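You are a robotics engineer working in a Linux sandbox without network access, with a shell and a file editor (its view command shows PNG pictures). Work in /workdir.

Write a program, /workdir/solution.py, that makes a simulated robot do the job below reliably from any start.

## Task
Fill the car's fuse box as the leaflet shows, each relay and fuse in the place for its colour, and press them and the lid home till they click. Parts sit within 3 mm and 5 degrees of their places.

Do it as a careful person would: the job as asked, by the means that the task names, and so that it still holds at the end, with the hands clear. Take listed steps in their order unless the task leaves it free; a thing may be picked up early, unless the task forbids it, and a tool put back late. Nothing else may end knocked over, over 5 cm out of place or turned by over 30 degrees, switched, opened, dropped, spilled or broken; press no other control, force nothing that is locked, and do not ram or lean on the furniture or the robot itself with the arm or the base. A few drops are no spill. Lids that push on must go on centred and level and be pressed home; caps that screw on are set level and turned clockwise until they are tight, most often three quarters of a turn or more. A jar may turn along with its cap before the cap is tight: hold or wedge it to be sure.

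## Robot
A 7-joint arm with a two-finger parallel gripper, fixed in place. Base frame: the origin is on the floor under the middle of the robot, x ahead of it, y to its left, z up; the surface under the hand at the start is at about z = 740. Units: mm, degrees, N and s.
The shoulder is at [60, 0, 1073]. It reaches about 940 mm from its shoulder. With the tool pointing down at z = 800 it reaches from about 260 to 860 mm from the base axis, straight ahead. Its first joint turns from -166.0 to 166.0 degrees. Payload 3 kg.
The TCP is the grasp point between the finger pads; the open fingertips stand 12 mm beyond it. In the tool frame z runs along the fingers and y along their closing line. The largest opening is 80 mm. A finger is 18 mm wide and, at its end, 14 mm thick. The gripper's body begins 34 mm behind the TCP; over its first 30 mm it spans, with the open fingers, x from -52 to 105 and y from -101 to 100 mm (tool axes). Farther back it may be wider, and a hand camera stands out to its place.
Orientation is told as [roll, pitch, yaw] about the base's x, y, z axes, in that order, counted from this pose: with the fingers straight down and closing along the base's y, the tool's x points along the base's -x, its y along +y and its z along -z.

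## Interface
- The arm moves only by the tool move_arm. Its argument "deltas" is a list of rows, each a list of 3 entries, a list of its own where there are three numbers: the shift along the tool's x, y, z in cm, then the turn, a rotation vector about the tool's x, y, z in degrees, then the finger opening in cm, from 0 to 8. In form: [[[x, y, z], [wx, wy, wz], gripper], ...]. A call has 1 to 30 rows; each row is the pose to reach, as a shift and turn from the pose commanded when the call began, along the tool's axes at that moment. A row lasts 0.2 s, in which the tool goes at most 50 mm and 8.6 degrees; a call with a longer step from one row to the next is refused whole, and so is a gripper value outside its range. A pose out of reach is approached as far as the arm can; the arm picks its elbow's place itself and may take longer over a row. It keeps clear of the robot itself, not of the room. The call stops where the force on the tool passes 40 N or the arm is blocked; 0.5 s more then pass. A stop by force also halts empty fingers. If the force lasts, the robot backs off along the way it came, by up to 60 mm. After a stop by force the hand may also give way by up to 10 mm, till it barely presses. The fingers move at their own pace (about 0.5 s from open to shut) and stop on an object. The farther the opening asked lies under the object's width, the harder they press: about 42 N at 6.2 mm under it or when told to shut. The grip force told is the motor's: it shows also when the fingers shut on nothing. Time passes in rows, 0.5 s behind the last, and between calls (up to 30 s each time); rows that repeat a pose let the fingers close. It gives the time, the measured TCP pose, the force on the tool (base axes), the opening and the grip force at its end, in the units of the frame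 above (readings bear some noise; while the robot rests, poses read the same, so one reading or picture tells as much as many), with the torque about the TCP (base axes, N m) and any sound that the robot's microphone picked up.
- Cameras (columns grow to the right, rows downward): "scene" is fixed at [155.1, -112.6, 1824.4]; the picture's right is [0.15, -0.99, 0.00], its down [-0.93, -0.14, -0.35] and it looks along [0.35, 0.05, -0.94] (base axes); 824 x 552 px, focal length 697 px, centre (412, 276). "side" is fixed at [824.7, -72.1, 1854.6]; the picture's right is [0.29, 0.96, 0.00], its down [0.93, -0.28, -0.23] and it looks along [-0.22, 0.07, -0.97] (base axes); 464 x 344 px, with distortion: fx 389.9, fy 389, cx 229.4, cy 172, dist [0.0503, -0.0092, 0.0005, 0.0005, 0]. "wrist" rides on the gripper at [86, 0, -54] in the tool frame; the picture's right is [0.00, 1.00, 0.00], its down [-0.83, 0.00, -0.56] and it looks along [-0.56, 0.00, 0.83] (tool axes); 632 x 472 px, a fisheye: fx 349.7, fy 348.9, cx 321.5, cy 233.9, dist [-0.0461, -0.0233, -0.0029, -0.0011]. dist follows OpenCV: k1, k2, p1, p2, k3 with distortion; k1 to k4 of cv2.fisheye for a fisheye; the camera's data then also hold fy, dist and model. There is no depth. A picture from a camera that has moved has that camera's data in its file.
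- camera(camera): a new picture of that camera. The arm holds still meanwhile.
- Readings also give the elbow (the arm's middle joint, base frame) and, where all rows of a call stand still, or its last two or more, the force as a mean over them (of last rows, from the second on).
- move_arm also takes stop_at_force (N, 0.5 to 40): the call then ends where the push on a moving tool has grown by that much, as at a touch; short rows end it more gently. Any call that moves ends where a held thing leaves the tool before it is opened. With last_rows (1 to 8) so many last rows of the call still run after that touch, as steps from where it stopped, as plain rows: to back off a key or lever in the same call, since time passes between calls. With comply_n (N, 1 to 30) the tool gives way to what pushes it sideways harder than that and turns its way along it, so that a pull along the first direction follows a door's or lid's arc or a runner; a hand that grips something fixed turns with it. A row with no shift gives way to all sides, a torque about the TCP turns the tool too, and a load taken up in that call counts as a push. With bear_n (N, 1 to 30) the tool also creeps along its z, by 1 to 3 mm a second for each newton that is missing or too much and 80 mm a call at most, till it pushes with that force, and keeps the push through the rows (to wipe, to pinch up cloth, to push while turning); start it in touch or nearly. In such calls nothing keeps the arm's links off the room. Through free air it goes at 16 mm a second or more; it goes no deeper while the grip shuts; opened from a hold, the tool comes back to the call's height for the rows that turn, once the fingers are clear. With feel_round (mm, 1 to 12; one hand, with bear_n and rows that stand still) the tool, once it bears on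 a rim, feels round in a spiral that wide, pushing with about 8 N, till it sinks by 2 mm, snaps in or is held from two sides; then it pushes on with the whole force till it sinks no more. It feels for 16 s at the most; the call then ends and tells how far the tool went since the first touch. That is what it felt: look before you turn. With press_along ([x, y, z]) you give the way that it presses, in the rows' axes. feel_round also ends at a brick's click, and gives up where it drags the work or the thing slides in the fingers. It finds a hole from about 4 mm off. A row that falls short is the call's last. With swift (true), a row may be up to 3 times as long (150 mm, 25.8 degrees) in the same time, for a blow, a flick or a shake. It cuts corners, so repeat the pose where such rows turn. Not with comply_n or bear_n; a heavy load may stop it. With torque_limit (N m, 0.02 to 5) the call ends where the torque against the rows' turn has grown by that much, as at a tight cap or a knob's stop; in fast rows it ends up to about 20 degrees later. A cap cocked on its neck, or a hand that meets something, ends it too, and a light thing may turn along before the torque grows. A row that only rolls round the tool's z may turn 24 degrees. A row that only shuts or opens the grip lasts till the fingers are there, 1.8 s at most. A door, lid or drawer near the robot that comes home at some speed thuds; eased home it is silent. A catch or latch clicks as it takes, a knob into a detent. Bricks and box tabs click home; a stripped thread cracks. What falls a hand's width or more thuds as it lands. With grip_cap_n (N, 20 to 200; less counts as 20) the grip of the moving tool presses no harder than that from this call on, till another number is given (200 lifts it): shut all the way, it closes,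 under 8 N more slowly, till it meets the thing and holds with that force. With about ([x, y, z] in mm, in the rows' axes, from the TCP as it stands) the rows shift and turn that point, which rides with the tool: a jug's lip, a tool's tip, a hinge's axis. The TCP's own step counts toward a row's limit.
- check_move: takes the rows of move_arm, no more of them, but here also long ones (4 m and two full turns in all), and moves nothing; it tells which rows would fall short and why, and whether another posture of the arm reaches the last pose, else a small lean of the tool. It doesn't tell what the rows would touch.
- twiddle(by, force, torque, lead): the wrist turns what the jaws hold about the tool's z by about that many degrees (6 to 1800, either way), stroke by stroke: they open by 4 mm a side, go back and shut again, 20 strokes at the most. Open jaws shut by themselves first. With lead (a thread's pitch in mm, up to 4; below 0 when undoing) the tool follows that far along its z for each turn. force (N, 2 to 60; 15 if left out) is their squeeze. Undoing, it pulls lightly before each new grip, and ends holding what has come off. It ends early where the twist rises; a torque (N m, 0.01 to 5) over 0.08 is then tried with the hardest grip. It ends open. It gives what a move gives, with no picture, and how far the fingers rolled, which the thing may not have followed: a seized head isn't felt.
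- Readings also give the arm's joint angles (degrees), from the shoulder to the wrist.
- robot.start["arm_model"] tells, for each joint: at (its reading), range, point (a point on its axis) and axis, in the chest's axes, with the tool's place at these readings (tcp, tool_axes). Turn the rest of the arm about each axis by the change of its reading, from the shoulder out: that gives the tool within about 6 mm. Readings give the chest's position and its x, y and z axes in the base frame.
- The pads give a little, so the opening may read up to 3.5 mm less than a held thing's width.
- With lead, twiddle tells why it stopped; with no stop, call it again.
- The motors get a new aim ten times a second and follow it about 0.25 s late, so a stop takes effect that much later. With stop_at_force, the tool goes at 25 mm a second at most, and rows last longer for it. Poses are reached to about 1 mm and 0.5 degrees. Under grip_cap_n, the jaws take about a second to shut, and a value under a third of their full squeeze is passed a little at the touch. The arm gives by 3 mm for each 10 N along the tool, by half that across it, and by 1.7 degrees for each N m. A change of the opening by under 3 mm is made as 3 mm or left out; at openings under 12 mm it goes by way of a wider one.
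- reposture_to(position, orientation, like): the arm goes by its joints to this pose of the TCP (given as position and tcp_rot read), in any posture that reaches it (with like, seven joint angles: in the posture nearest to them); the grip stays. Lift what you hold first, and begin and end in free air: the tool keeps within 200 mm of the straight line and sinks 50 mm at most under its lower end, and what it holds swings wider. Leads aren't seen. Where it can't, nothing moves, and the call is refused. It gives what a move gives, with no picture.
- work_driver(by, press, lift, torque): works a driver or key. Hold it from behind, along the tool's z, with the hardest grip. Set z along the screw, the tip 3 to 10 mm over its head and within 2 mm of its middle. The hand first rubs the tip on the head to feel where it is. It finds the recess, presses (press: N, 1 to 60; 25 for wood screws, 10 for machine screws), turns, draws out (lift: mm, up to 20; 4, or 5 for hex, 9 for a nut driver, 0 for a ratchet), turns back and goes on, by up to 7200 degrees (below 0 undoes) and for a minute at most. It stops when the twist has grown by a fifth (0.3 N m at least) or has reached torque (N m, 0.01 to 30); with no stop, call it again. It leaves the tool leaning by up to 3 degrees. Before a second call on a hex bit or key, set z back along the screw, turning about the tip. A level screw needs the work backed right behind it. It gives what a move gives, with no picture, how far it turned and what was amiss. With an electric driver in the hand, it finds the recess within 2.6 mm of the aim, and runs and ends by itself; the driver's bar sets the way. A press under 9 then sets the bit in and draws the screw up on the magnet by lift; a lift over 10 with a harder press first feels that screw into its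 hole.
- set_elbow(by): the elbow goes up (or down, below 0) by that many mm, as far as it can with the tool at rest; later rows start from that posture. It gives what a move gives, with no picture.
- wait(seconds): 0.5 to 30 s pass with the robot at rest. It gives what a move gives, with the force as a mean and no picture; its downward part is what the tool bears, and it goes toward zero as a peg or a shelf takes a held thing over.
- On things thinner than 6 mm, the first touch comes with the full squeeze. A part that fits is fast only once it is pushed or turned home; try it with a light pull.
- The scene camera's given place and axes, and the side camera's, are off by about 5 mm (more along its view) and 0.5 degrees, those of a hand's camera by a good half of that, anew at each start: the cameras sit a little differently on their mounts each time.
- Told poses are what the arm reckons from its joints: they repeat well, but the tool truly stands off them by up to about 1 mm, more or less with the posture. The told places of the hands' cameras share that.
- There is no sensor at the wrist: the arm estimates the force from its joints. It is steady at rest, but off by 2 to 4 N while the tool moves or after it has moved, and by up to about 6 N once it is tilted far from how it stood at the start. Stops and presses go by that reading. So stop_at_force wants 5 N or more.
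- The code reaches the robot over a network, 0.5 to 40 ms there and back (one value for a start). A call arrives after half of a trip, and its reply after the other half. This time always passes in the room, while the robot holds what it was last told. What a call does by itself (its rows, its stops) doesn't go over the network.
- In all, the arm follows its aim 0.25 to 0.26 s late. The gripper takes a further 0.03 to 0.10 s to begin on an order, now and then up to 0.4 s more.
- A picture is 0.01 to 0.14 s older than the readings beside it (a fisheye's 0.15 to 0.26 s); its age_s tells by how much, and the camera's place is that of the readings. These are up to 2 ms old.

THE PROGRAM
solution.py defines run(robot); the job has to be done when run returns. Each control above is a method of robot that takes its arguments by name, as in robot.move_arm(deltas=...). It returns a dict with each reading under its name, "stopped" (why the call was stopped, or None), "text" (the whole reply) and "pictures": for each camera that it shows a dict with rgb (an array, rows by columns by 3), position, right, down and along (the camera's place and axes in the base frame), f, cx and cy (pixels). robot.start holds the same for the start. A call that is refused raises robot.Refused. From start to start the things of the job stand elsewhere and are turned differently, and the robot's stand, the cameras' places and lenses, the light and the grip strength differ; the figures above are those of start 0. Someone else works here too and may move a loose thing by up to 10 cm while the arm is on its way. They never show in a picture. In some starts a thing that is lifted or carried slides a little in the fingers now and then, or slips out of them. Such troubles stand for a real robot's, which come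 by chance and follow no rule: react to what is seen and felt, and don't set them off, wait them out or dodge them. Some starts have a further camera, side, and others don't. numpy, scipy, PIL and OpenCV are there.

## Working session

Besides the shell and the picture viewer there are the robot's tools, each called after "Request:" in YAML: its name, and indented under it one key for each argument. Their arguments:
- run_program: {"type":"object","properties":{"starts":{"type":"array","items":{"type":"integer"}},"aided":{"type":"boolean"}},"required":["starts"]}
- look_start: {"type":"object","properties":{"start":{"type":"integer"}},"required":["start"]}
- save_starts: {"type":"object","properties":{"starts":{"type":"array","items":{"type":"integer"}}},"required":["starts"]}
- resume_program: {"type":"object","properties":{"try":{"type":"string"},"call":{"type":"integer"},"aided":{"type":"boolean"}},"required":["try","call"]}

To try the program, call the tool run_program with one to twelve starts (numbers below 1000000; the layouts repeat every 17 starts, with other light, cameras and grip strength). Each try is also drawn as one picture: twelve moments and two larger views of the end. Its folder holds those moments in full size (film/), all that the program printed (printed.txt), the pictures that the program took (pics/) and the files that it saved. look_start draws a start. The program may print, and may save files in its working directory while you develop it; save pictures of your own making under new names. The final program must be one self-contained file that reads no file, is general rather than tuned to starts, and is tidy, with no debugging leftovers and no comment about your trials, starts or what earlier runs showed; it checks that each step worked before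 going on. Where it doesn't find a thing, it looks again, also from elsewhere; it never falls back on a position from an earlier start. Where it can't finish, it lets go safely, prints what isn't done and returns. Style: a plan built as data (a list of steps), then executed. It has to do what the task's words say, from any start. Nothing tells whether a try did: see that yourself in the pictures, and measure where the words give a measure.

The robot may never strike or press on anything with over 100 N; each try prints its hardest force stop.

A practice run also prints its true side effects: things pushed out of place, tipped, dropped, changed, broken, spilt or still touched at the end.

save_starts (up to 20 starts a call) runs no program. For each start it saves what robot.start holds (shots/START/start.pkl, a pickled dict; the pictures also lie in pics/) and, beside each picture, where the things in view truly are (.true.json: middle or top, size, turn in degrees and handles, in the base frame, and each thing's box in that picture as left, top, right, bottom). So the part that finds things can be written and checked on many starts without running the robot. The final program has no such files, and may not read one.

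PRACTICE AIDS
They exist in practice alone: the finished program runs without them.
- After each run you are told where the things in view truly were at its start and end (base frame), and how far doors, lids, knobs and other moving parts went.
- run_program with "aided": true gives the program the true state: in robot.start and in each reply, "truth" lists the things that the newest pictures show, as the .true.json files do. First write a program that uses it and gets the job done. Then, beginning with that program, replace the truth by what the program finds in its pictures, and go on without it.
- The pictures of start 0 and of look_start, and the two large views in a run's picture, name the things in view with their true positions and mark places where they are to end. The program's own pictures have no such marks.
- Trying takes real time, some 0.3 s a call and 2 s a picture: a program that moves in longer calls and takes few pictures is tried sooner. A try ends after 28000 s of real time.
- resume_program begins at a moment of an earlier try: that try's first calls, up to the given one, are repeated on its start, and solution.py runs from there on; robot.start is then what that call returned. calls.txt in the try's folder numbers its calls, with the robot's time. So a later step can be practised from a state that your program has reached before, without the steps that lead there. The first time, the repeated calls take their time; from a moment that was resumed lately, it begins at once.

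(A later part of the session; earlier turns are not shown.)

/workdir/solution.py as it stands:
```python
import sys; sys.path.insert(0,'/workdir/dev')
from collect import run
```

```bash
cd /workdir; cat src/50_parts.py src/55_survey.py
```

```text
# ---------------------------------------------------------------- the pose of a part

PATCH, PATCH_PIXEL = 128, 0.7
RANDOM = np.random.default_rng(0)
QUARTER_TURNS = np.array([R for R in Rotation.create_group("O").as_matrix().round()
                          if R[np.argmax(np.abs(R[:, 0])), 0] > 0])


def ground(points, things):
    """Height of the table or of the things on it under these points."""
    height = np.full(points.shape[:-1], TABLE)
    for thing in things:
        local = thing.pose.inverse().apply(points)
        for low, high in thing.shape.blocks:
            inside = np.all((local[..., :2] > low[:2] + 1.5) & (local[..., :2] < high[:2] - 1.5), axis=-1)
            height = np.where(inside, np.maximum(height, thing.pose.p[2] + high[2]), height)
    return height


class Patch:
    """The surroundings of a spot in one picture, as maps of edge directions and of colour borders."""

    def __init__(self, view, spot, colour, wood, obstacles):
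        along = unit(spot - view.camera.p)
        right = unit(np.cross(view.camera.R[:, 1], along))
        self.camera = Pose(view.camera.p, np.stack([right, np.cross(along, right), along], axis=1))
        distance = norm(spot - view.camera.p)
        self.focal = distance / PATCH_PIXEL
        steps = (np.arange(PATCH) - (PATCH - 1) / 2) * PATCH_PIXEL
        points = spot + np.dstack(np.meshgrid(steps, steps)) @ self.camera.R[:, :2].T
        pixels = view.project(points)
        clear = sample(view.clear, pixels) > 0
        for thing in obstacles:
            hidden = thing.hides(points[::4, ::4] - 14 * along, view.camera.p)
            clear &= ~np.repeat(np.repeat(hidden, 4, axis=0), 4, axis=1)
        self.share = clear[44:-44, 44:-44].mean()
        self.weight = min(1.0, 300 / distance)
        rgb = cv2.GaussianBlur(sample(view.smooth, pixels), (0, 0), 0.8)
        logs = np.log(rgb + 25)
        gx, gy = (cv2.Sobel(logs, -1, dx, 1 - dx, scale=1 / 8) for dx in (1, 0))
        xx, yy, xy = dot(gx, gx), dot(gy, gy), dot(gx, gy)
        energy = xx + yy
        peak = 0.5 * energy + 0.5 * cv2.dilate(energy, np.ones((5, 5))) + 0.035 ** 2
        like = cv2.GaussianBlur(np.minimum(1, 1.5 * likeness(tones(rgb, wood), colour)), (0, 0), 1.0)
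        borders = [cv2.Sobel(like, -1, dx, 1 - dx, scale=3 / 8) for dx in (1, 0)]
        sharp = (np.dstack([(xx - yy) / peak, 2 * xy / peak] + borders) * clear[..., None]).astype(np.float32)
        self.maps = {0: sharp, 1: 1.4 * cv2.GaussianBlur(sharp, (0, 0), 1.5),
                     2: 2.2 * cv2.GaussianBlur(sharp, (0, 0), 3.2)}

    def score(self, kind, poses, blur):
        """Length of the part's edges, in mm, that the picture bears out for each pose."""
        seen = self.camera.inverse() @ poses
        eye = unit(-np.einsum("hij,hi->hj", seen.R, seen.p))
        axes = seen.R[:, :2] - seen.p[:, :2, None] / seen.p[:, 2, None, None] * seen.R[:, 2:]
        length = np.hypot(axes[:, 0], axes[:, 1]) + 1e-6
        nx, ny = -axes[:, 1] / length, axes[:, 0] / length
        doubled = np.stack([nx * nx - ny * ny, 2 * nx * ny], axis=-1) * length[..., None]

        points, weights = [], []
        for axis, side_a, side_b in product(range(3), (-1, 1), (-1, 1)):
            a, b = (axis + 1) % 3, (axis + 2) % 3
            middle = np.zeros(3)
            middle[a], middle[b] = side_a * kind.look[a], side_b * kind.look[b]
            points += [middle + share * kind.half[axis] * np.eye(3)[axis] for share in (-0.75, -0.25, 0.25, 0.75)]
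            front_a, front_b = side_a * eye[:, a] > 0, side_b * eye[:, b] > 0
            rim, ridge = front_a ^ front_b, np.minimum(side_a * eye[:, a], side_b * eye[:, b]) > 0.15
            inward = -np.sign((axes[:, 0] @ middle) * nx[:, axis] + (axes[:, 1] @ middle) * ny[:, axis])
            border = np.stack([nx[:, axis], ny[:, axis]], axis=-1) * (inward * rim * length[:, axis])[:, None]
            weights.append(np.hstack([doubled[:, axis] * (rim + 0.5 * ridge)[:, None], border]) * kind.half[axis] / 2)
        pins, pin_axes, pin_lengths = (np.array(column) for column in zip(*kind.pins))
        local = np.vstack([np.vstack([points, pins]).T, np.ones(len(points) + len(pins))]).astype(np.float32)
        matrices = np.concatenate([seen.R, seen.p[..., None]], axis=2).astype(np.float32)
        q = (matrices.reshape(-1, 4) @ local).reshape(len(eye), 3, -1)
        depth = np.float32(self.focal) / q[:, 2]
        values = cv2.remap(self.maps[blur], q[:, 0] * depth + np.float32((PATCH - 1) / 2),
                           q[:, 1] * depth + np.float32((PATCH - 1) / 2), cv2.INTER_LINEAR)
        body = np.einsum("hekc,ehc->h", values[:, :48].reshape(-1, 12, 4, 4), np.float32(weights))
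        run = (-kind.half[2] - pins[:, 2]) / np.where(np.abs(eye[:, 2:]) < 1e-3, 1e-3, eye[:, 2:])
        shown = ((np.abs(pins[:, 0] + run * eye[:, :1]) > kind.half[0])
                 | (np.abs(pins[:, 1] + run * eye[:, 1:2]) > kind.half[1]))
        prongs = dot(values[:, 48:, :2], doubled[:, pin_axes]) * shown * np.abs(eye[:, :1]) ** 0.5
        return body + prongs @ pin_lengths * min(1.0, 18 / len(pins))


class PartSearch:
    """Searches the pictures for the pose of one part near a spot."""

    def __init__(self, kind, colour, spot, views, wood, things):
        self.kind, self.colour, self.spot, self.wood = kind, colour, spot, wood
        self.things = [thing for thing in things if norm((thing.pose.p - spot)[:2]) < 220]
        self.slots = [thing.pose @ Pose(hole + kind.tip * UP, np.eye(3)) for thing in self.things
                      for hole in thing.shape.holes if norm((thing.pose.apply(hole) - spot)[:2]) < 18]
        usable = [view for view in views if sample(view.clear, view.project(spot[None]))[0]]
        usable.sort(key=lambda view: norm(view.camera.p - spot))
        self.views, self.patches = [], []
        for view in usable:
            if len(self.views) < 6 and (patch := Patch(view, spot, colour, wood, self.things)).share > 0.6:
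                self.views.append(view)
                self.patches.append(patch)

    def evidence(self, poses, blur=0):
        total = sum(patch.weight * patch.score(self.kind, poses, blur) for patch in self.patches)
        return total / sum(patch.weight for patch in self.patches)

    def hover(self, poses):
        """How far each pose is above resting on the ground; upright pins may be down in a slot."""
        points = poses.apply(self.kind.corners)
        below = ground(points, self.things)
        hover = np.min(points[..., 2] - below, axis=-1)
        plugged = (poses.R[..., 2, 2] > 0.95) & (below.max(axis=-1) > TABLE + 20) & (hover < 0)
        return np.where(plugged, np.minimum(0, hover + 18), hover)

    def score(self, poses, blur=0):
        hover = self.hover(poses)
        return (self.evidence(poses, blur) - 4 * np.clip(-hover - 1.5, 0, 6) - 3 * np.clip(hover - 1.5, 0, 8)
                - 10 * (poses.R[:, 2, 2] < -0.9))

    def guesses(self, count):
        """Random poses of the part at rest, most of them on a broad face."""
        faces = np.array([turn("y", 90), turn("x", 90), np.eye(3), turn("x", 180)])
        lean = RANDOM.normal(size=(count, 3)) * [1, 1, 0] * RANDOM.choice([0, 10, 25], (count, 1))
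        R = (turn("z", RANDOM.uniform(0, 360, count)) @ spin(lean)
             @ faces[RANDOM.choice(4, count, p=[0.7, 0.15, 0.1, 0.05])])
        poses = Pose(self.spot + RANDOM.normal(size=(count, 3)) * [3, 3, 0], R)
        poses.p[:, 2] = TABLE
        poses = poses.shifted(-self.hover(poses)[:, None] * UP)
        for k, slot in enumerate(self.slots):
            poses.p[k], poses.R[k] = slot.p, slot.R
        return poses

    def climb(self, poses, blur, rounds, spread, tries=12):
        """Improve each pose by random steps; gives them with the best first."""
        count = len(poses.p)
        for size in spread * 0.8 ** np.arange(rounds):
            steps = RANDOM.normal(size=(count, tries, 6)) * size * RANDOM.choice([0.4, 1.0], (count, tries, 1))
            steps[:, 0] = 0
            trials = Pose((poses.p[:, None] + steps[..., :3]).reshape(-1, 3),
                          spin(3.5 * steps[..., 3:].reshape(-1, 3)) @ np.repeat(poses.R, tries, axis=0))
            scores = self.score(trials, blur).reshape(count, tries)
            poses = trials[np.arange(count) * tries + scores.argmax(axis=1)]
        return poses[np.argsort(-scores.max(axis=1))]

    def polish(self, pose):
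        """Fit the edges closely; a part that seems to lie or stand flat is taken to do so."""
        pose, quality = fit_shape(self.kind.shape, pose, self.views, ANYHOW, (2, 1.2), self.things)
        upward = np.argmax(np.abs(pose.R[2]))
        tilt = np.cross(pose.R[:, upward] * np.sign(pose.R[2, upward]), UP)
        if norm(tilt) < 0.2:
            flat = Pose(pose.p, spin(np.degrees(np.arcsin(norm(tilt))) * unit(tilt)) @ pose.R)
            drop = self.hover(flat)
            freedom = ON_TABLE + [0, 0, 2 * (flat.R[2, 2] > 0.9), 0, 0, 0]
            flat, flat_quality = fit_shape(self.kind.shape, flat.shifted(-drop * UP), self.views, freedom,
                                           (2, 1.2), self.things)
            if abs(drop) < 3.5 and flat_quality > 0.92 * quality:
                return flat
        return pose

    def tint(self, pose):
        """How much the body at this pose looks like the colour that is sought."""
        points = pose.apply(0.55 * corners(-self.kind.half, self.kind.half))
        rgb = np.array([sample(view.smooth, view.project(points)) for view in self.views])
        return likeness(tones(rgb, self.wood), self.colour).mean()

    def best(self, hint=None):
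        """The likeliest pose, and its score as a share of what a fully seen outline gives."""
        if not self.views:
            return None, 0.0
        poses = self.guesses(3000)
        poses = self.climb(poses[np.argsort(-self.score(poses, 2))[:50]], 2, 4, 2.0)
        poses = self.climb(poses[:16], 1, 5, 1.3)[:6]
        if hint is not None:
            poses.p[-1], poses.R[-1] = hint.p, hint.R
        poses = Pose(np.vstack([poses.p, np.repeat(poses.p[:1], len(QUARTER_TURNS), axis=0)]),
                     np.vstack([poses.R, poses.R[0] @ QUARTER_TURNS]))
        poses = self.climb(self.climb(poses, 1, 4, 1.2)[:8], 0, 6, 0.7, tries=20)
        return self.polish(poses[0]), self.score(poses[:1])[0] / (7 * self.kind.half.sum())
# ---------------------------------------------------------------- finding things on the table

class Grid:
    """Square cells over a part of the table."""

    def __init__(self, middle, radius, cell):
        self.cell = cell
        steps = np.arange(-radius, radius + cell / 2, cell)
        self.origin = np.array(middle[:2]) - radius
        self.places = np.dstack(np.meshgrid(steps + middle[0], steps + middle[1]))

    def at(self, z):
        return np.dstack([self.places, np.full(self.places.shape[:2], z)])

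    def cells(self, points):
        return (points[..., :2] - self.origin) / self.cell

    def picture(self, view, z):
        """The picture laid out on the level z, and how much weight each of its cells deserves."""
        points = self.at(z)
        pixels, offset = view.project(points), view.camera.p - points
        return sample(view.smooth, pixels), sample(view.clear, pixels) * np.float32(offset[..., 2] / norm(offset) ** 3)

    def footprint(self, thing, margin, blocks=None):
        local = thing.pose.inverse().apply(self.at(thing.pose.p[2]))[..., :2]
        return np.any([np.all((local > low[:2] - margin) & (local < high[:2] + margin), axis=-1)
                       for low, high in blocks or thing.shape.blocks], axis=0)


def peaks(scores, count, spacing):
    """Rows and columns of the highest local maxima."""
    rows, columns = np.nonzero((scores == ndimage.maximum_filter(scores, spacing)) & (scores > 0))
    order = np.argsort(-scores[rows, columns])[:count]
    return list(zip(rows[order], columns[order]))


def edge_field(grid, views, z):
    """Edge directions on the level z as complex numbers of twice their angle."""
    total, weights = 0, 1e-9
    for view in views:
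        rgb, weight = grid.picture(view, z)
        weight = cv2.erode(weight, np.ones((3, 3)))
        gx, gy = (cv2.Sobel(np.log(rgb + 25), -1, dx, 1 - dx, scale=1 / 8) for dx in (1, 0))
        xx, yy, xy = dot(gx, gx), dot(gy, gy), dot(gx, gy)
        total, weights = total + weight * (yy - xx - 2j * xy) / (xx + yy + 0.08 ** 2), weights + weight
    return np.complex64(total / (weights + 0.15 * np.max(weights)))


def colour_map(grid, views, z, wood, colours):
    """For each colour, how much each cell looks like it on the level z, over all the pictures."""
    totals, weights = {colour: 0 for colour in colours}, 1e-12
    for view in views:
        rgb, weight = grid.picture(view, z)
        tone, weight = tones(rgb, wood), np.sqrt(weight)
        totals = {colour: total + weight * likeness(tone, colour) for colour, total in totals.items()}
        weights = weights + weight
    return {colour: total / weights for colour, total in totals.items()}


def search_shape(shape, views, middle, radius, others=(), wood=None):
    """The pose of a large thing whose middle is within radius of this place, and the quality of the fit."""
    top = LID_HEIGHT if shape is LID else shape.points[:, 2].max()
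    outline = (shape.points[:, 2] > top - 0.5) & (shape.tangents[:, 2] == 0)
    points, tangents = shape.points[outline], shape.tangents[outline]
    grid = Grid(middle, radius + 140, 3.5)
    field = ndimage.gaussian_filter(edge_field(grid, views, TABLE + top + 6 * (shape is LID)), 0.7)
    size = [fft.next_fast_len(n) for n in field.shape]
    spectrum = fft.fft2(field, size)
    best, best_yaw = np.zeros(field.shape), np.zeros(field.shape)
    for yaw in np.arange(0, 180 if shape in (LID, FUSE_STAND) else 360, 3.0):
        columns, rows = np.rint(points @ turn("z", yaw)[:2].T / grid.cell).astype(int).T
        template = np.zeros(size, np.complex64)
        np.add.at(template, (rows, columns), np.exp(2j * np.radians(heading(tangents) + yaw)))
        scores = fft.ifft2(spectrum * np.conj(fft.fft2(template))).real[:field.shape[0], :field.shape[1]]
        best_yaw[scores > best] = yaw
        best = np.maximum(best, scores)
    best[norm(grid.places - middle[:2]) > radius] = 0
    if shape is LID:
        best *= ndimage.uniform_filter(colour_map(grid, views, TABLE + top + 15, wood, ["black"])["black"], 3)
    for thing in others:
        if shape is not LID or thing.shape is not RELAY_STAND:
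            best[grid.footprint(thing, 20)] = 0
    found = []
    for cell in peaks(best, 4, 5):
        for flip, lift in product((0, 180) if shape is BOX else (0,), (0, 8) if shape is LID else (0,)):
            guess = flat_pose(*grid.places[cell], best_yaw[cell] + flip, TABLE + lift)
            found.append(fit_shape(shape, guess, views, ANYHOW if shape is LID else ON_TABLE, (8, 5, 3, 2, 1.5), others))
    return max(found, key=lambda fit: fit[1], default=(None, 0.0))


def wood_colour(views, middle):
    """The colour of the table top, which fills most of the surroundings of this place."""
    grid = Grid(middle, 330, 20)
    pictures = [grid.picture(view, TABLE) for view in views]
    return np.median(np.vstack([rgb[weight > 0] for rgb, weight in pictures]), axis=0)


class Surroundings:
    """The table's outline and the height of whatever stands on it besides the things of the job."""

    def __init__(self, views, wood, things):
        self.grid = grid = Grid(things[0].pose.p, 800, 4.0)
        bare, blue, seen = (np.zeros(grid.places.shape[:2]) for _ in range(3))
        for view in views:
            rgb, weight = grid.picture(view, TABLE)
            chroma, brightness = tones(rgb, wood)
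            shade = (chroma[..., 0] - chroma[..., 1]) / 2
            tint = chroma[..., 0] + 0.6 * chroma[..., 1]
            weight = np.sqrt(weight)
            bare += weight * (np.abs(tint) < 0.065) * (shade > -0.075) * (shade < 0.16) * (brightness > -0.8)
            blue += weight * (shade < -0.27)
            seen += weight
        free = ndimage.binary_opening(bare > 0.3 * seen, iterations=2)
        for thing in things:
            free |= grid.footprint(thing, 30 if thing.shape is LID else 14)
        labels, _ = ndimage.label(free)
        free = labels == np.bincount(labels[free]).argmax()
        (x, y), sides, yaw = cv2.minAreaRect(np.float32(grid.places[free]))
        self.table, self.half = flat_pose(x, y, yaw), np.array(sides) / 2
        base = self.table.inverse().apply(SHOULDER)[:2]
        across = np.argmax(np.abs(base) - self.half)
        before = self.table.inverse().apply(grid.at(TABLE))[..., across] * np.sign(base[across]) > self.half[across] - 40
        self.taken = ndimage.binary_opening(~free & ~before, ndimage.generate_binary_structure(2, 2), iterations=6)
        self.taken = ndimage.binary_dilation(self.taken, iterations=5, mask=~free & ~before)
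        inward = ndimage.distance_transform_edt(self.taken) * grid.cell
        cloth = ndimage.binary_opening(blue > 0.5 * seen, iterations=3)
        near_cloth = ndimage.distance_transform_edt(~cloth) * grid.cell < 90
        self.heights = np.float32(self.taken * np.where(near_cloth, np.minimum(120, 18 + 1.3 * inward),
                                                        np.minimum(290, 20 + 4 * inward)))

    def height(self, points):
        return TABLE + sample(self.heights, self.grid.cells(points))

    def inside(self, points):
        """How far these points are within the table's edge."""
        return np.min(self.half - np.abs(self.table.inverse().apply(points)[..., :2]), axis=-1)


def find_parts(wanted, known, views, middle, radius, wood, things, around):
    """Poses for the wanted parts among the spots of their colour that no known part takes."""
    grid = Grid(middle, radius, 3.0)
    colours = {part.colour for part in wanted}
    allowed = (around.height(grid.at(TABLE)) < TABLE + 35) & (around.inside(grid.at(TABLE)) > 0)
    for part in known:
        allowed &= norm(grid.places - part.pose.p[:2]) > 13
    spots = {colour: [] for colour in colours}
    for z in (TABLE + 11, TABLE + 34, TABLE + 57):
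        rise = z - ground(grid.at(TABLE), things)
        level_ok = allowed & (rise > 0) & (rise < (27 if z > TABLE + 40 else 28))
        for colour, likely in colour_map(grid, views, z, wood, colours).items():
            contrast = (ndimage.uniform_filter(likely, 5) - 0.9 * ndimage.uniform_filter(likely, 19)) * level_ok
            spots[colour] += [(contrast[cell], np.append(grid.places[cell], z)) for cell in peaks(contrast, 6, 7)]
    slots = [thing.pose.apply(hole + RELAY.tip * UP) for thing in things if thing.shape is RELAY_STAND
             for hole in thing.shape.holes]
    fits = []
    for colour, ranked in spots.items():
        kinds = [part.kind for part in wanted if part.colour == colour]
        chosen = []
        for contrast, spot in sorted(ranked, key=lambda entry: -entry[0]):
            if contrast > 0.1 and len(chosen) < len(kinds) + 2 and all(norm((spot - c)[:2]) > 18 for c in chosen):
                chosen.append(spot)
        if colour == "white":
            chosen += [slot for slot in slots if norm((slot - middle)[:2]) < radius]
        for spot, kind in product(chosen, {part.kind for part in list(wanted) + list(known) if part.colour == colour}):
            search = PartSearch(kind, colour, spot, views, wood, things)
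            pose, score = search.best()
            if pose is not None:
                fits.append(Part(kind, colour, pose, score))
                fits[-1].tint = search.tint(pose)
    return fits
```

```bash
cd /workdir; cat dev/d.py dev/t10.py dev/collect.py dev/build.py; ls dev data
```

```text
import sys,pickle,time; sys.path.insert(0,'/workdir/dev')
import numpy as np, cv2
np.set_printoptions(precision=2,suppress=True,linewidth=170)
def load(i): return pickle.load(open(f'/workdir/data/{i}.pkl','rb'))
def tr(D,n): return [t for t in D['truth'] if n in t['name']]
def save(p,im,gamma=1):
    im=np.asarray(im)
    if im.dtype!=np.uint8: im=np.clip(im,0,255).astype(np.uint8)
    if gamma!=1: im=(255*(im/255.)**gamma).astype(np.uint8)
    cv2.imwrite('/workdir/v/'+p,np.ascontiguousarray(im[...,::-1]) if im.ndim==3 else im)
def grid(ims,n):
    ims=list(ims)
    while len(ims)%n: ims.append(ims[0]*0)
    return np.vstack([np.hstack(ims[i:i+n]) for i in range(0,len(ims),n)])
from sol import *
def hand_of(v): return Pose(np.array(v['position'],float),Rotation.from_euler('xyz',v['tcp_rot'],degrees=True).as_matrix()@FINGERS_DOWN)
def crop(view,P,half=32,n=160):
    "virtual pinhole crop centred on P"
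    d=unit(P-view.camera.p); r=unit(np.cross(d,-view.camera.R[:,1])*-1); r=unit(-view.camera.R[:,0]-d*dot(-view.camera.R[:,0],d)); dn=np.cross(d,r)
    a=(np.arange(n)+.5)/n*2*half-half
    pts=P+a[None,:,None]*r+a[:,None,None]*dn
    im=cv2.remap(view.rgb,view.project(pts).astype(np.float32),None,cv2.INTER_CUBIC)
    def to(Q):
        q=Q-view.camera.p; q=q*(dot(P-view.camera.p,d)/dot(q,d))[...,None]+view.camera.p-P
        return np.stack([dot(q,r),dot(q,dn)],-1)/(2*half)*n+n/2-.5
    return im,to
def orth(view,pose,z,w,h,res):
    a=(np.arange(int(w/res))+.5)*res-w/2; b=-((np.arange(int(h/res))+.5)*res-h/2)
    P=np.stack(np.broadcast_arrays(a[None,:],b[:,None],z),-1).astype(float)
    return cv2.remap(view.rgb,view.project(pose.apply(P)).astype(np.float32),None,cv2.INTER_CUBIC)
def tpose(t): return flat_pose(t['centre'][0],t['centre'][1],t['yaw'])
def wviews(D,tags=('survey','close','away','start')):
    out=[]
    for v in D['views']:
        t=v['tag'] if isinstance(v['tag'],str) else v['tag'][0]
        if v['name']=='wrist' and t in tags:
            w=View(v['pic'],hand_of(v),v['opening']); w.tag=v['tag']; w.kind=t; out.append(w)
    return out
NO=Pose(np.zeros(3),np.eye(3))
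def draw(im,view,shape,pose,col=(255,0,255),k=1,to=None):
    vis=shape.visible(pose.inverse().apply(view.camera.p)); P=pose.apply(shape.points[vis])
    for u in (to(P) if to else (view.project(P)+.5)*k-.5): cv2.circle(im,(int(u[0]*16),int(u[1]*16)),12,col,-1,cv2.LINE_AA,4)
def face_fit(shape,blocks,items,span=1.5):
    "items: (pose,view). per-face offsets"
    rows=[];rhs=[];W=[]; n=len(blocks)*6
    for pose,view in items:
        m=match_edges(shape,pose,view,span)
        if not m: continue
        base=m.misses(pose); J=np.zeros((len(base),n))
        for f in range(2):
            nrm=shape.faces[m.index,f].copy(); own=shape.owner[m.index]
            flat=np.array([blocks[o][0][2]==blocks[o][1][2] for o in own])
            if f==0:
                t=shape.tangents[m.index]; side=np.cross(t,UP); c=np.array([(blocks[o][0]+blocks[o][1])/2 for o in own])
                side*=np.sign(dot(side,m.points-c))[:,None]; nrm[flat]=side[flat]
            ax=np.abs(nrm).argmax(1); sg=nrm[np.arange(len(ax)),ax]>0
            d=dot(view.project(pose.apply(m.points+.1*np.abs(nrm)))-m.targets,m.normals)-base
            J[np.arange(len(ax)),own*6+sg*3+ax]+=d/.1
        rows.append(J); rhs.append(base); W.append(m.clarity**2)
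    J=np.vstack(rows); b=np.concatenate(rhs); w0=np.concatenate(W); x=np.zeros(n)
    for it in range(6):
        w=w0/(1+((b+J@x)/1.2)**2)**2; H=(J.T*w)@J; x=-np.linalg.solve(H+np.eye(n)*3,(J.T*w)@b)
    for k,(lo,hi) in enumerate(blocks):
        l,h=lo+x[6*k:6*k+3],hi+x[6*k+3:6*k+6]; print(k,'size',h-l,'mid',((l+h)/2)[:2],'z',round(l[2],2),round(h[2],2),'n',np.diag(H)[6*k:6*k+6].astype(int))
def calibrated(i,tags=('survey','close','away','start')):
    D=load(i); V=wviews(D,tags); m=Pose(*pickle.load(open('/workdir/data/mounts.pkl','rb'))[i])
    for v in V: v.camera=v.told@m
    th=[Thing(n,s,tpose(tr(D,n)[0])) for n,s in (('fuse box',BOX),('fuse stand',FUSE_STAND),('relay stand',RELAY_STAND)) if tr(D,n)]
    return D,V,th
def tparts(D):
    out=[]
    for t in D['truth']:
        if t['name'].endswith(('fuse','relay')) and not any(o['name']==t['name'] and norm(np.array(o['centre'])-t['centre'])<12 for o in out): out.append(t)
    return out
def woodof(V,box):
    rng=np.random.default_rng(0); G=np.c_[box[:2]+rng.uniform(-300,300,(600,2)),np.full(600,740)]
    cols=[]
    for v in V:
        u=v.project(G); ok=sample(v.clear,u)>0; cols.append(sample(v.smooth,u)[ok])
    return np.median(np.vstack(cols),0)
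def kind_of(t): return FUSE if t['name'].endswith('fuse') else RELAY
def bbox_centre(kind,pose): return pose.apply([0,0,(kind.half[2]-kind.tip)/2])
def tile(view,kind,pose,txt='',n=140):
    im,to=crop(view,pose.p,n=n); im=(255*(im/255.)**.7).astype(np.uint8); draw(im,view,kind.shape,pose,to=to,col=(0,255,255)); cv2.putText(im,txt,(2,11),0,.38,(255,255,255),1); return im
from d import *
ims=[]; allf=[]
for i in eval(sys.argv[1]):
    D,V,th=calibrated(i,('survey','start','away')); box=th[0].pose.p; wood=wood_colour(V,box); t0=time.time()
    t=tr(D,'lid')[0]; lp=tpose(t).shifted(6*UP); lp,q=fit_shape(LID,lp,V,ANYHOW); th.append(Thing('lid',LID,lp))
    S=Surroundings(V,wood,th); t1=time.time()
    im=cv2.applyColorMap(np.clip(S.heights*.85,0,255).astype(np.uint8),cv2.COLORMAP_TURBO)[...,::-1].copy(); im[S.inside(S.grid.at(740.))<0]//=2
    for t in th: im[S.grid.footprint(t,0)]=128
    P=tparts(D)
    for t in P: cv2.circle(im,tuple(S.grid.cells(np.array(t['centre'])).astype(int).tolist()),3,(255,255,255),-1)
    ims.append(cv2.resize(im[::-1],(300,300)))
    want=[Part(kind_of(t),t['name'].split()[0]) for t in P]
    F=find_parts(want,[],V,box,560,wood,th[:-1],S)
    for f in F:
        f.ok=any(t['name']==f.name and norm((np.array(t['centre'])-bbox_centre(f.kind,f.pose)))<5 for t in P)
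        f.near=[t['name'] for t in P if norm((np.array(t['centre'])-f.pose.p))<20]
    for t in P:
        if not any(t['name']==f.name and norm((np.array(t['centre'])-bbox_centre(f.kind,f.pose)))<5 for f in F): print('  miss',i,t['name'],t['centre'],t['tilt'],[(f.name,round(f.score,2),bbox_centre(f.kind,f.pose)-t['centre']) for f in F if norm(f.pose.p-t['centre'])<30 and f.name==t['name']])
    print(i,2*S.half,round(t1-t0,1),round(time.time()-t1,1),len(F),'weak true',[(f.name,round(f.score,2),round(f.tint,2)) for f in F if f.ok and (f.score<.5 or f.tint<.35)],'strong false',[(f.name,round(f.score,2),round(f.tint,2),f.near) for f in F if not f.ok and f.score>.35 and f.tint>.2 and not(f.near and any(g.ok and g.score>f.score and g.colour==f.colour and norm(g.pose.p-f.pose.p)<20 for g in F))])
save(sys.argv[2],grid(ims,5))
import sys,pickle; sys.path.insert(0,'/workdir/dev')
from sol import *
np.set_printoptions(precision=1,suppress=True,linewidth=170)
CAM=np.array([86.,0,-54])
def run(robot):
    a=Arm(robot); out=[]; T={}
    def note(o):
        for t in o.get('truth',[]):
            T[(t['name'],)+tuple(np.round(np.array(t['centre'])/15).astype(int))]=t
    def pic(name,tag):
        o=robot.camera(camera=name); note(o)
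        p=o['pictures'][name]; out.append(dict(tag=tag,name=name,pic=p,position=a.reading['position'],tcp_rot=a.reading['tcp_rot'],joints=a.reading['joint angles'],opening=a.width))
    def go(g):
        ok=a.follow(a.arc(a.aim,g)+[g]); w,s,b,l=posture(g); j=a.reading['joint angles']
        if not ok: print('go',g.p,np.array(hand_angles(g.R)),'model',round(b),round(l),round(s),'j',j,'' if ok else a.reading['stopped'])
        return ok
    note(robot.start)
    for k,p in robot.start['pictures'].items(): out.append(dict(tag='start',name=k,pic=p,position=a.reading['position'],tcp_rot=a.reading['tcp_rot'],opening=80))
    az0=azimuth(a.aim.p)
    for d in (-35,35):
        az=np.clip(az0+d,-30,80); go(Pose(np.append((SHOULDER+330*level(az))[:2],1060),hand_turn(az,15))); pic('scene','away'); pic('wrist','away')
    get=lambda n:[t for t in T.values() if t['name']==n][0]
    fs=np.mean([t['centre'] for t in T.values() if t['name'].endswith('fuse')],0); rs=np.mean([t['centre'] for t in T.values() if t['name'].endswith('relay')],0)
    u=level(np.round(heading(rs-fs)/45)*45); v=np.cross(UP,u); b=np.array(get('fuse box')['centre']); fs=b-260*u; rs=b+290*u
    L=norm(rs-fs)
    def view(cam,yaw,pitch):
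        R=hand_turn(yaw,pitch); return Pose(cam-R@CAM,R)
    for row,(off,ks) in enumerate(((-170,np.linspace(-80,L+80,5)),(10,np.linspace(L+80,-80,5)))):
        for k in ks:
            c=fs+u*k+v*off; c[2]=1040
            for _ in range(40):
                g=view(c,azimuth(c),(15,30)[row])
                if reachable(g,15): break
                c=c-10*level(azimuth(c))
            go(g); pic('wrist','survey')
    parts=[t for t in T.values() if t['name'].endswith(('fuse','relay'))]
    parts.sort(key=lambda t:-azimuth(np.array(t['centre'])))
    for t in parts:
        c=np.array(t['centre'])
        for side in (-50,50):
            for back in range(0,200,10):
                yaw=azimuth(c)+side; cam=c-70*level(yaw)-back*level(azimuth(c)); cam[2]=935
                g=view(cam,yaw,20)
                if reachable(g,15): break
            go(g); pic('wrist',('close',t['name'],t['centre']))
    pickle.dump(dict(views=out,truth=list(T.values())),open('data.pkl','wb'))
import glob,sys,os
os.chdir('/workdir')
parts=[open(f).read().strip('\n') for f in sorted(glob.glob('src/*.py'))]
txt=parts[0]+'\n\n'+'\n\n\n'.join(parts[1:])+'\n'
open('dev/sol.py','w').write(txt)
if len(sys.argv)>1: open('solution.py','w').write(txt)
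data:
0.pkl
1.pkl
10.pkl
11.pkl
12.pkl
13.pkl
14.pkl
15.pkl
16.pkl
2.pkl
3.pkl
4.pkl
5.pkl
6.pkl
7.pkl
8.pkl
9.pkl
cols.pkl
mounts.pkl
res_all.pkl

dev:
__pycache__
build.py
collect.py
d.py
lib.py
mont.py
sol.py
t1.py
t10.py
t11.py
t2.py
t3.py
t4.py
t5.py
t6.py
t7.py
t8.py
t9.py
```

```bash
cd /workdir; head -c 9000 v/all_truth.txt; ls v | head -100; ls runs | tail -30
```

```text
--- 0 [415.0, 250.9, 1030.8] [0.0, 0.1, 0.0] [-0.1, -0.1, 1072.9] [('scene', (552, 824, 3), 697.4), ('wrist', (472, 632, 3), 349.7), ('side', (344, 464, 3), 389.9)]
   black relay [498.0, -380.0, 750.0] [20.0, 28.0, 37.0] 162.0 90 [740.0, 760.0]
   black relay [555.0, -165.0, 768.0] [20.0, 28.0, 37.0] -90.0 0 [750.0, 787.0]
   blue fuse [695.0, 279.0, 748.0] [9.0, 29.0, 34.0] -3.0 90 [740.0, 757.0]
   blue relay [733.0, -133.0, 756.0] [20.0, 28.0, 37.0] 68.0 110 [740.0, 771.0]
   clear lid [713.0, -335.0, 777.0] [191.0, 117.0, 65.0] -127.0 5 [740.0, 815.0]
   fuse box [605.0, 20.0, 765.0] [250.0, 165.0, 50.0] -90.0 0 [740.0, 790.0]
   fuse stand [615.0, 280.0, 751.0] [180.0, 130.0, 23.0] -90.0 0 [740.0, 763.0]
   green fuse [524.0, 241.0, 744.0] [9.0, 29.0, 34.0] -141.0 90 [740.0, 749.0]
   green fuse [695.0, 383.0, 744.0] [9.0, 29.0, 34.0] 170.0 90 [740.0, 749.0]
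   green relay [555.0, -265.0, 768.0] [20.0, 28.0, 37.0] -90.0 0 [750.0, 787.0]
   orange fuse [456.0, 261.0, 744.0] [9.0, 29.0, 34.0] -33.0 90 [740.0, 749.0]
   orange fuse [459.0, 173.0, 744.0] [9.0, 29.0, 34.0] 27.0 90 [740.0, 749.0]
   red fuse [645.0, 340.0, 767.0] [9.0, 29.0, 34.0] -90.0 0 [750.0, 785.0]
   white relay [489.0, -332.0, 750.0] [20.0, 28.0, 37.0] -16.0 90 [740.0, 760.0]
   yellow fuse [585.0, 300.0, 767.0] [9.0, 29.0, 34.0] -90.0 0 [750.0, 785.0]
   yellow fuse [645.0, 220.0, 767.0] [9.0, 29.0, 34.0] -90.0 0 [750.0, 785.0]
--- 1 [374.0, 416.7, 1050.5] [0.0, 0.0, 0.1] [0.0, -0.2, 1072.9] [('scene', (552, 824, 3), 654.1), ('wrist', (472, 632, 3), 349.7), ('side', (344, 464, 3), 400.7)]
   black relay [564.0, 232.0, 750.0] [20.0, 28.0, 37.0] 94.0 90 [740.0, 760.0]
   black relay [674.0, 93.0, 750.0] [20.0, 28.0, 37.0] 99.0 90 [740.0, 760.0]
   blue fuse [285.0, 506.0, 744.0] [9.0, 29.0, 34.0] -170.0 90 [740.0, 749.0]
   blue relay [683.0, 345.0, 758.0] [20.0, 28.0, 37.0] 136.0 90 [748.0, 768.0]
   clear lid [843.0, 243.0, 780.0] [191.0, 117.0, 65.0] -150.0 0 [748.0, 813.0]
   fuse box [491.0, 397.0, 765.0] [250.0, 165.0, 50.0] 26.0 0 [740.0, 790.0]
   fuse stand [343.0, 598.0, 751.0] [180.0, 130.0, 23.0] -45.0 0 [740.0, 763.0]
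   green fuse [279.0, 619.0, 767.0] [9.0, 29.0, 34.0] -45.0 0 [750.0, 785.0]
   green fuse [411.0, 651.0, 744.0] [9.0, 29.0, 34.0] -177.0 90 [740.0, 749.0]
   green relay [688.0, 175.0, 768.0] [20.0, 28.0, 37.0] -44.0 0 [750.0, 787.0]
   orange fuse [215.0, 630.0, 744.0] [9.0, 29.0, 34.0] -145.0 90 [740.0, 749.0]
   orange fuse [364.0, 534.0, 767.0] [9.0, 29.0, 34.0] -45.0 0 [750.0, 785.0]
   red fuse [473.0, 567.0, 744.0] [9.0, 29.0, 34.0] -29.0 90 [740.0, 749.0]
   white relay [734.0, 26.0, 750.0] [20.0, 28.0, 37.0] -26.0 90 [740.0, 760.0]
   yellow fuse [364.0, 708.0, 744.0] [9.0, 29.0, 34.0] 115.0 90 [740.0, 749.0]
   yellow fuse [370.0, 479.0, 747.0] [9.0, 29.0, 34.0] -65.0 98 [740.0, 754.0]
--- 2 [487.5, 62.3, 1030.3] [0.0, 0.0, 0.0] [-0.1, 0.1, 1072.9] [('scene', (552, 824, 3), 693.8), ('wrist', (472, 632, 3), 349.7), ('side', (344, 464, 3), 403.6)]
   black relay [594.0, 236.0, 750.0] [20.0, 28.0, 37.0] 135.0 90 [740.0, 760.0]
   black relay [761.0, 50.0, 750.0] [20.0, 28.0, 37.0] 108.0 90 [740.0, 760.0]
   blue fuse [395.0, 679.0, 767.0] [9.0, 29.0, 34.0] -46.0 0 [750.0, 785.0]
   blue relay [698.0, 234.0, 768.0] [20.0, 28.0, 37.0] -48.0 0 [750.0, 787.0]
   clear lid [817.0, 275.0, 780.0] [191.0, 117.0, 65.0] -48.0 0 [748.0, 813.0]
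   fuse box [578.0, 398.0, 765.0] [250.0, 165.0, 50.0] 41.0 0 [740.0, 790.0]
   green fuse [324.0, 666.0, 767.0] [9.0, 29.0, 34.0] -46.0 0 [750.0, 785.0]
   green fuse [423.0, 650.0, 767.0] [9.0, 29.0, 34.0] -46.0 0 [750.0, 785.0]
   green relay [732.0, 197.0, 768.0] [20.0, 28.0, 37.0] -48.0 0 [750.0, 787.0]
   orange fuse [380.0, 608.0, 767.0] [9.0, 29.0, 34.0] -46.0 0 [750.0, 785.0]
   orange fuse [481.0, 659.0, 747.0] [9.0, 29.0, 34.0] 44.0 98 [740.0, 754.0]
   red fuse [421.0, 725.0, 747.0] [9.0, 29.0, 34.0] 8.0 99 [740.0, 754.0]
   relay stand [787.0, 248.0, 750.0] [245.0, 210.0, 21.0] -48.0 0 [740.0, 761.0]
   white relay [695.0, 109.0, 750.0] [20.0, 28.0, 37.0] -78.0 90 [740.0, 760.0]
   yellow fuse [338.0, 741.0, 748.0] [9.0, 29.0, 34.0] 132.0 90 [740.0, 757.0]
   yellow fuse [451.0, 621.0, 767.0] [9.0, 29.0, 34.0] -46.0 0 [750.0, 785.0]
--- 3 [490.5, 238.4, 1014.2] [0.0, 0.0, 0.0] [0.0, -0.2, 1073.0] [('scene', (552, 824, 3), 728.7), ('wrist', (472, 632, 3), 349.7), ('side', (344, 464, 3), 443.7)]
   black relay [469.0, -498.0, 750.0] [20.0, 28.0, 37.0] 165.0 90 [740.0, 760.0]
   black relay [546.0, -276.0, 750.0] [20.0, 28.0, 37.0] -5.0 90 [740.0, 760.0]
   blue fuse [533.0, 223.0, 744.0] [9.0, 29.0, 34.0] -81.0 90 [740.0, 749.0]
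   blue relay [663.0, -283.0, 756.0] [20.0, 28.0, 37.0] 90.0 100 [740.0, 771.0]
   clear lid [691.0, -479.0, 780.0] [191.0, 117.0, 65.0] -122.0 0 [748.0, 813.0]
   fuse box [605.0, -130.0, 765.0] [250.0, 165.0, 50.0] -90.0 0 [740.0, 790.0]
   fuse stand [615.0, 130.0, 751.0] [180.0, 130.0, 23.0] -90.0 0 [740.0, 763.0]
   green fuse [602.0, 242.0, 744.0] [9.0, 29.0, 34.0] -41.0 90 [740.0, 749.0]
   green fuse [699.0, 46.0, 744.0] [9.0, 29.0, 34.0] -113.0 90 [740.0, 749.0]
   green relay [555.0, -415.0, 768.0] [20.0, 28.0, 37.0] -90.0 0 [750.0, 787.0]
   orange fuse [532.0, 130.0, 744.0] [9.0, 29.0, 34.0] -112.0 90 [740.0, 749.0]
   orange fuse [638.0, 24.0, 744.0] [9.0, 29.0, 34.0] 80.0 90 [740.0, 749.0]
   red fuse [645.0, 190.0, 767.0] [9.0, 29.0, 34.0] -90.0 0 [750.0, 785.0]
   white relay [555.0, -465.0, 768.0] [20.0, 28.0, 37.0] -90.0 0 [750.0, 787.0]
   yellow fuse [585.0, 150.0, 767.0] [9.0, 29.0, 34.0] -90.0 0 [750.0, 785.0]
   yellow fuse [645.0, 70.0, 767.0] [9.0, 29.0, 34.0] -90.0 0 [750.0, 785.0]
--- 4 [140.7, 499.7, 1072.6] [0.0, 0.0, -0.1] [-0.0, -0.1, 1072.9] [('scene', (552, 824, 3), 654.0), ('wrist', (472, 632, 3), 349.7), ('side', (344, 464, 3), 411.5)]
   black relay [555.0, 378.0, 750.0] [20.0, 28.0, 37.0] 29.0 90 [740.0, 760.0]
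   black relay [728.0, 151.0, 750.0] [20.0, 28.0, 37.0] 142.0 90 [740.0, 760.0]
   blue fuse [315.0, 739.0, 767.0] [9.0, 29.0, 34.0] -45.0 0 [750.0, 785.0]
   blue relay [647.0, 457.0, 756.0] [20.0, 28.0, 37.0] 135.0 100 [740.0, 772.0]
   clear lid [812.0, 354.0, 779.0] [191.0, 117.0, 65.0] 160.0 4 [740.0, 819.0]
   fuse box [459.0, 528.0, 765.0] [250.0, 165.0, 50.0] -117.0 0 [740.0, 790.0]
   fuse stand [308.0, 704.0, 751.0] [180.0, 130.0, 23.0] -45.0 0 [740.0, 763.0]
   green fuse [338.0, 611.0, 768.0] [9.0, 29.0, 34.0] -135.0 0 [751.0, 785.0]
   green fuse [376.0, 766.0, 744.0] [9.0, 29.0, 34.0] -176.0 90 [740.0, 749.0]
   green relay [651.0, 276.0, 768.0] [20.0, 28.0, 37.0] -45.0 0 [750.0, 787.0]
   orange fuse [238.0, 661.0, 747.0] [9.0, 29.0, 34.0] -146.0 98 [740.0, 754.0]
   orange fuse [381.0, 634.0, 749.0] [9.0, 29.0, 34.0] -45.0 90 [740.0, 758.0]
   red fuse [197.0, 683.0, 744.0] [9.0, 29.0, 34.0] 19.0 90 [740.0, 749.0]
   white relay [752.0, 238.0, 758.0] [20.0, 28.0, 37.0] -40.0 90 [748.0, 768.0]
   yellow fuse [231.0, 774.0, 749.0] [9.0, 29.0, 34.0] 143.0 90 [740.0, 757.0]
   yellow fuse [406.0, 716.0, 747.0] [9.0, 29.0, 34.0] -141.0 98 [740.0, 754.0]
--- 5 [321.6, 458.6, 1079.9] [0.0, -0.1, 0.0] [-0.0, -0.1, 1073.0] [('scene', (552, 824, 3), 684.1), ('wrist', (472, 632, 3), 349.7), ('side', (344, 464, 3), 381.8)]
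   black relay [466.0, 324.0, 750.0] [20.0, 28.0, 37.0] 127.0 90 [740.0, 760.0]
   black relay [605.0, 184.0, 754.0] [20.0, 28.0, 37.0] -135.0 84 [739.0, 769.0]
   blue fuse [179.0, 791.0, 747.0] [9.0, 29.0, 34.0] 135.0 98 [740.0, 754.0]
   blue relay [542.0, 413.0, 758.0] [20.0, 28.0, 37.0] 128.0 90 [748.0, 768.0]
   clear lid [661.0, 357.0, 780.0] [191.0, 117.0, 65.0] -45.0 0 [748.0, 813.0]
   fuse box [414.0, 513.0, 765.0] [250.0, 165.0, 50.0] -45.0 0 [740.0, 790.0]
   fuse stand [237.0, 704.0, 751.0] [180.0, 130.0, 23.0] -45.0 0 [740.0, 763.0]
   green fuse [201.0, 630.0, 747.0] [9.0, 29.0, 34.0] -137.0 98 [740.0, 754.0]
   green fuse [355.0, 716.0, 744.0] [9.0, 29.0, 34.0] 175.0 90 [740.0, 749.0]
   green relay [580.0, 276.0, 768.0] [20.0, 28.0, 37.0] -45.0 0 [750.0, 787.0]
   orange fuse [103.0, 541.0, 744.0] [9.0, 29.0, 34.0] 113.0 90 [740.0, 749.0]
   orange fuse [315.0, 765.0, 744.0] [9.0, 29.0, 34.0] 52.0 90 [740.0, 749.0]
   red fuse [216.0, 767.0, 767.0] [9.0, 29.0, 34.0] -45.0 0 [750.0, 785.0]
   white relay [722.0, 230.0, 756.0] [20.0, 28.0, 37.0] -56.0 110 [740.0, 771.0]
   yellow fuse [202.0, 697.0, 767.0] [9.0, 29.0, 34.0] -45.0 0 [750.0, 785.0]
   yellow fuse [215.0, 822.0, 751.0] [9.0, 29.0, 34.0] 154.0 114 [740.0, 762.0]
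--- 6 [216.7, 498.0, 1068.8] [-0.1, 0.0, 0.1] [-0.1, -0.2, 1072.8] [('scene', (552, 824, 3), 637.3), ('wrist', (472, 632, 3), 349.7), ('side', (344, 464, 3), 460.4)]
   black relay [633.0, 206.0, 750.0] [20.0, 28.0, 37.0] 133.0 90 [740.0, 760.0]
   black relay [825.0, 36.0, 750.0] [20.0, 28.0, 37.0] 65.0 90 [740.0, 760.0]
   blue fuse [491.0, 532.0, 749.0] [9.0, 29.0, 34.0] -45.0 90 [740.0, 758.0]
   blue relay [738.0, 201.0, 768.0] [20.0, 28.0, 37.0] -47.a.png
all_truth.txt
b.png
m0.png
m12.png
m4.png
m8.png
002_start3
003_start0
004_start0
005_start0
006_start0
007_start0
008_start0
009_start0
010_start0
011_start0
012_start18
013_start18
014_start0
015_start17
015_start18
015_start19
015_start20
015_start21
015_start22
016_start23
016_start24
016_start25
016_start26
016_start27
016_start28
016_start29
016_start30
016_start31
016_start32
016_start33
```

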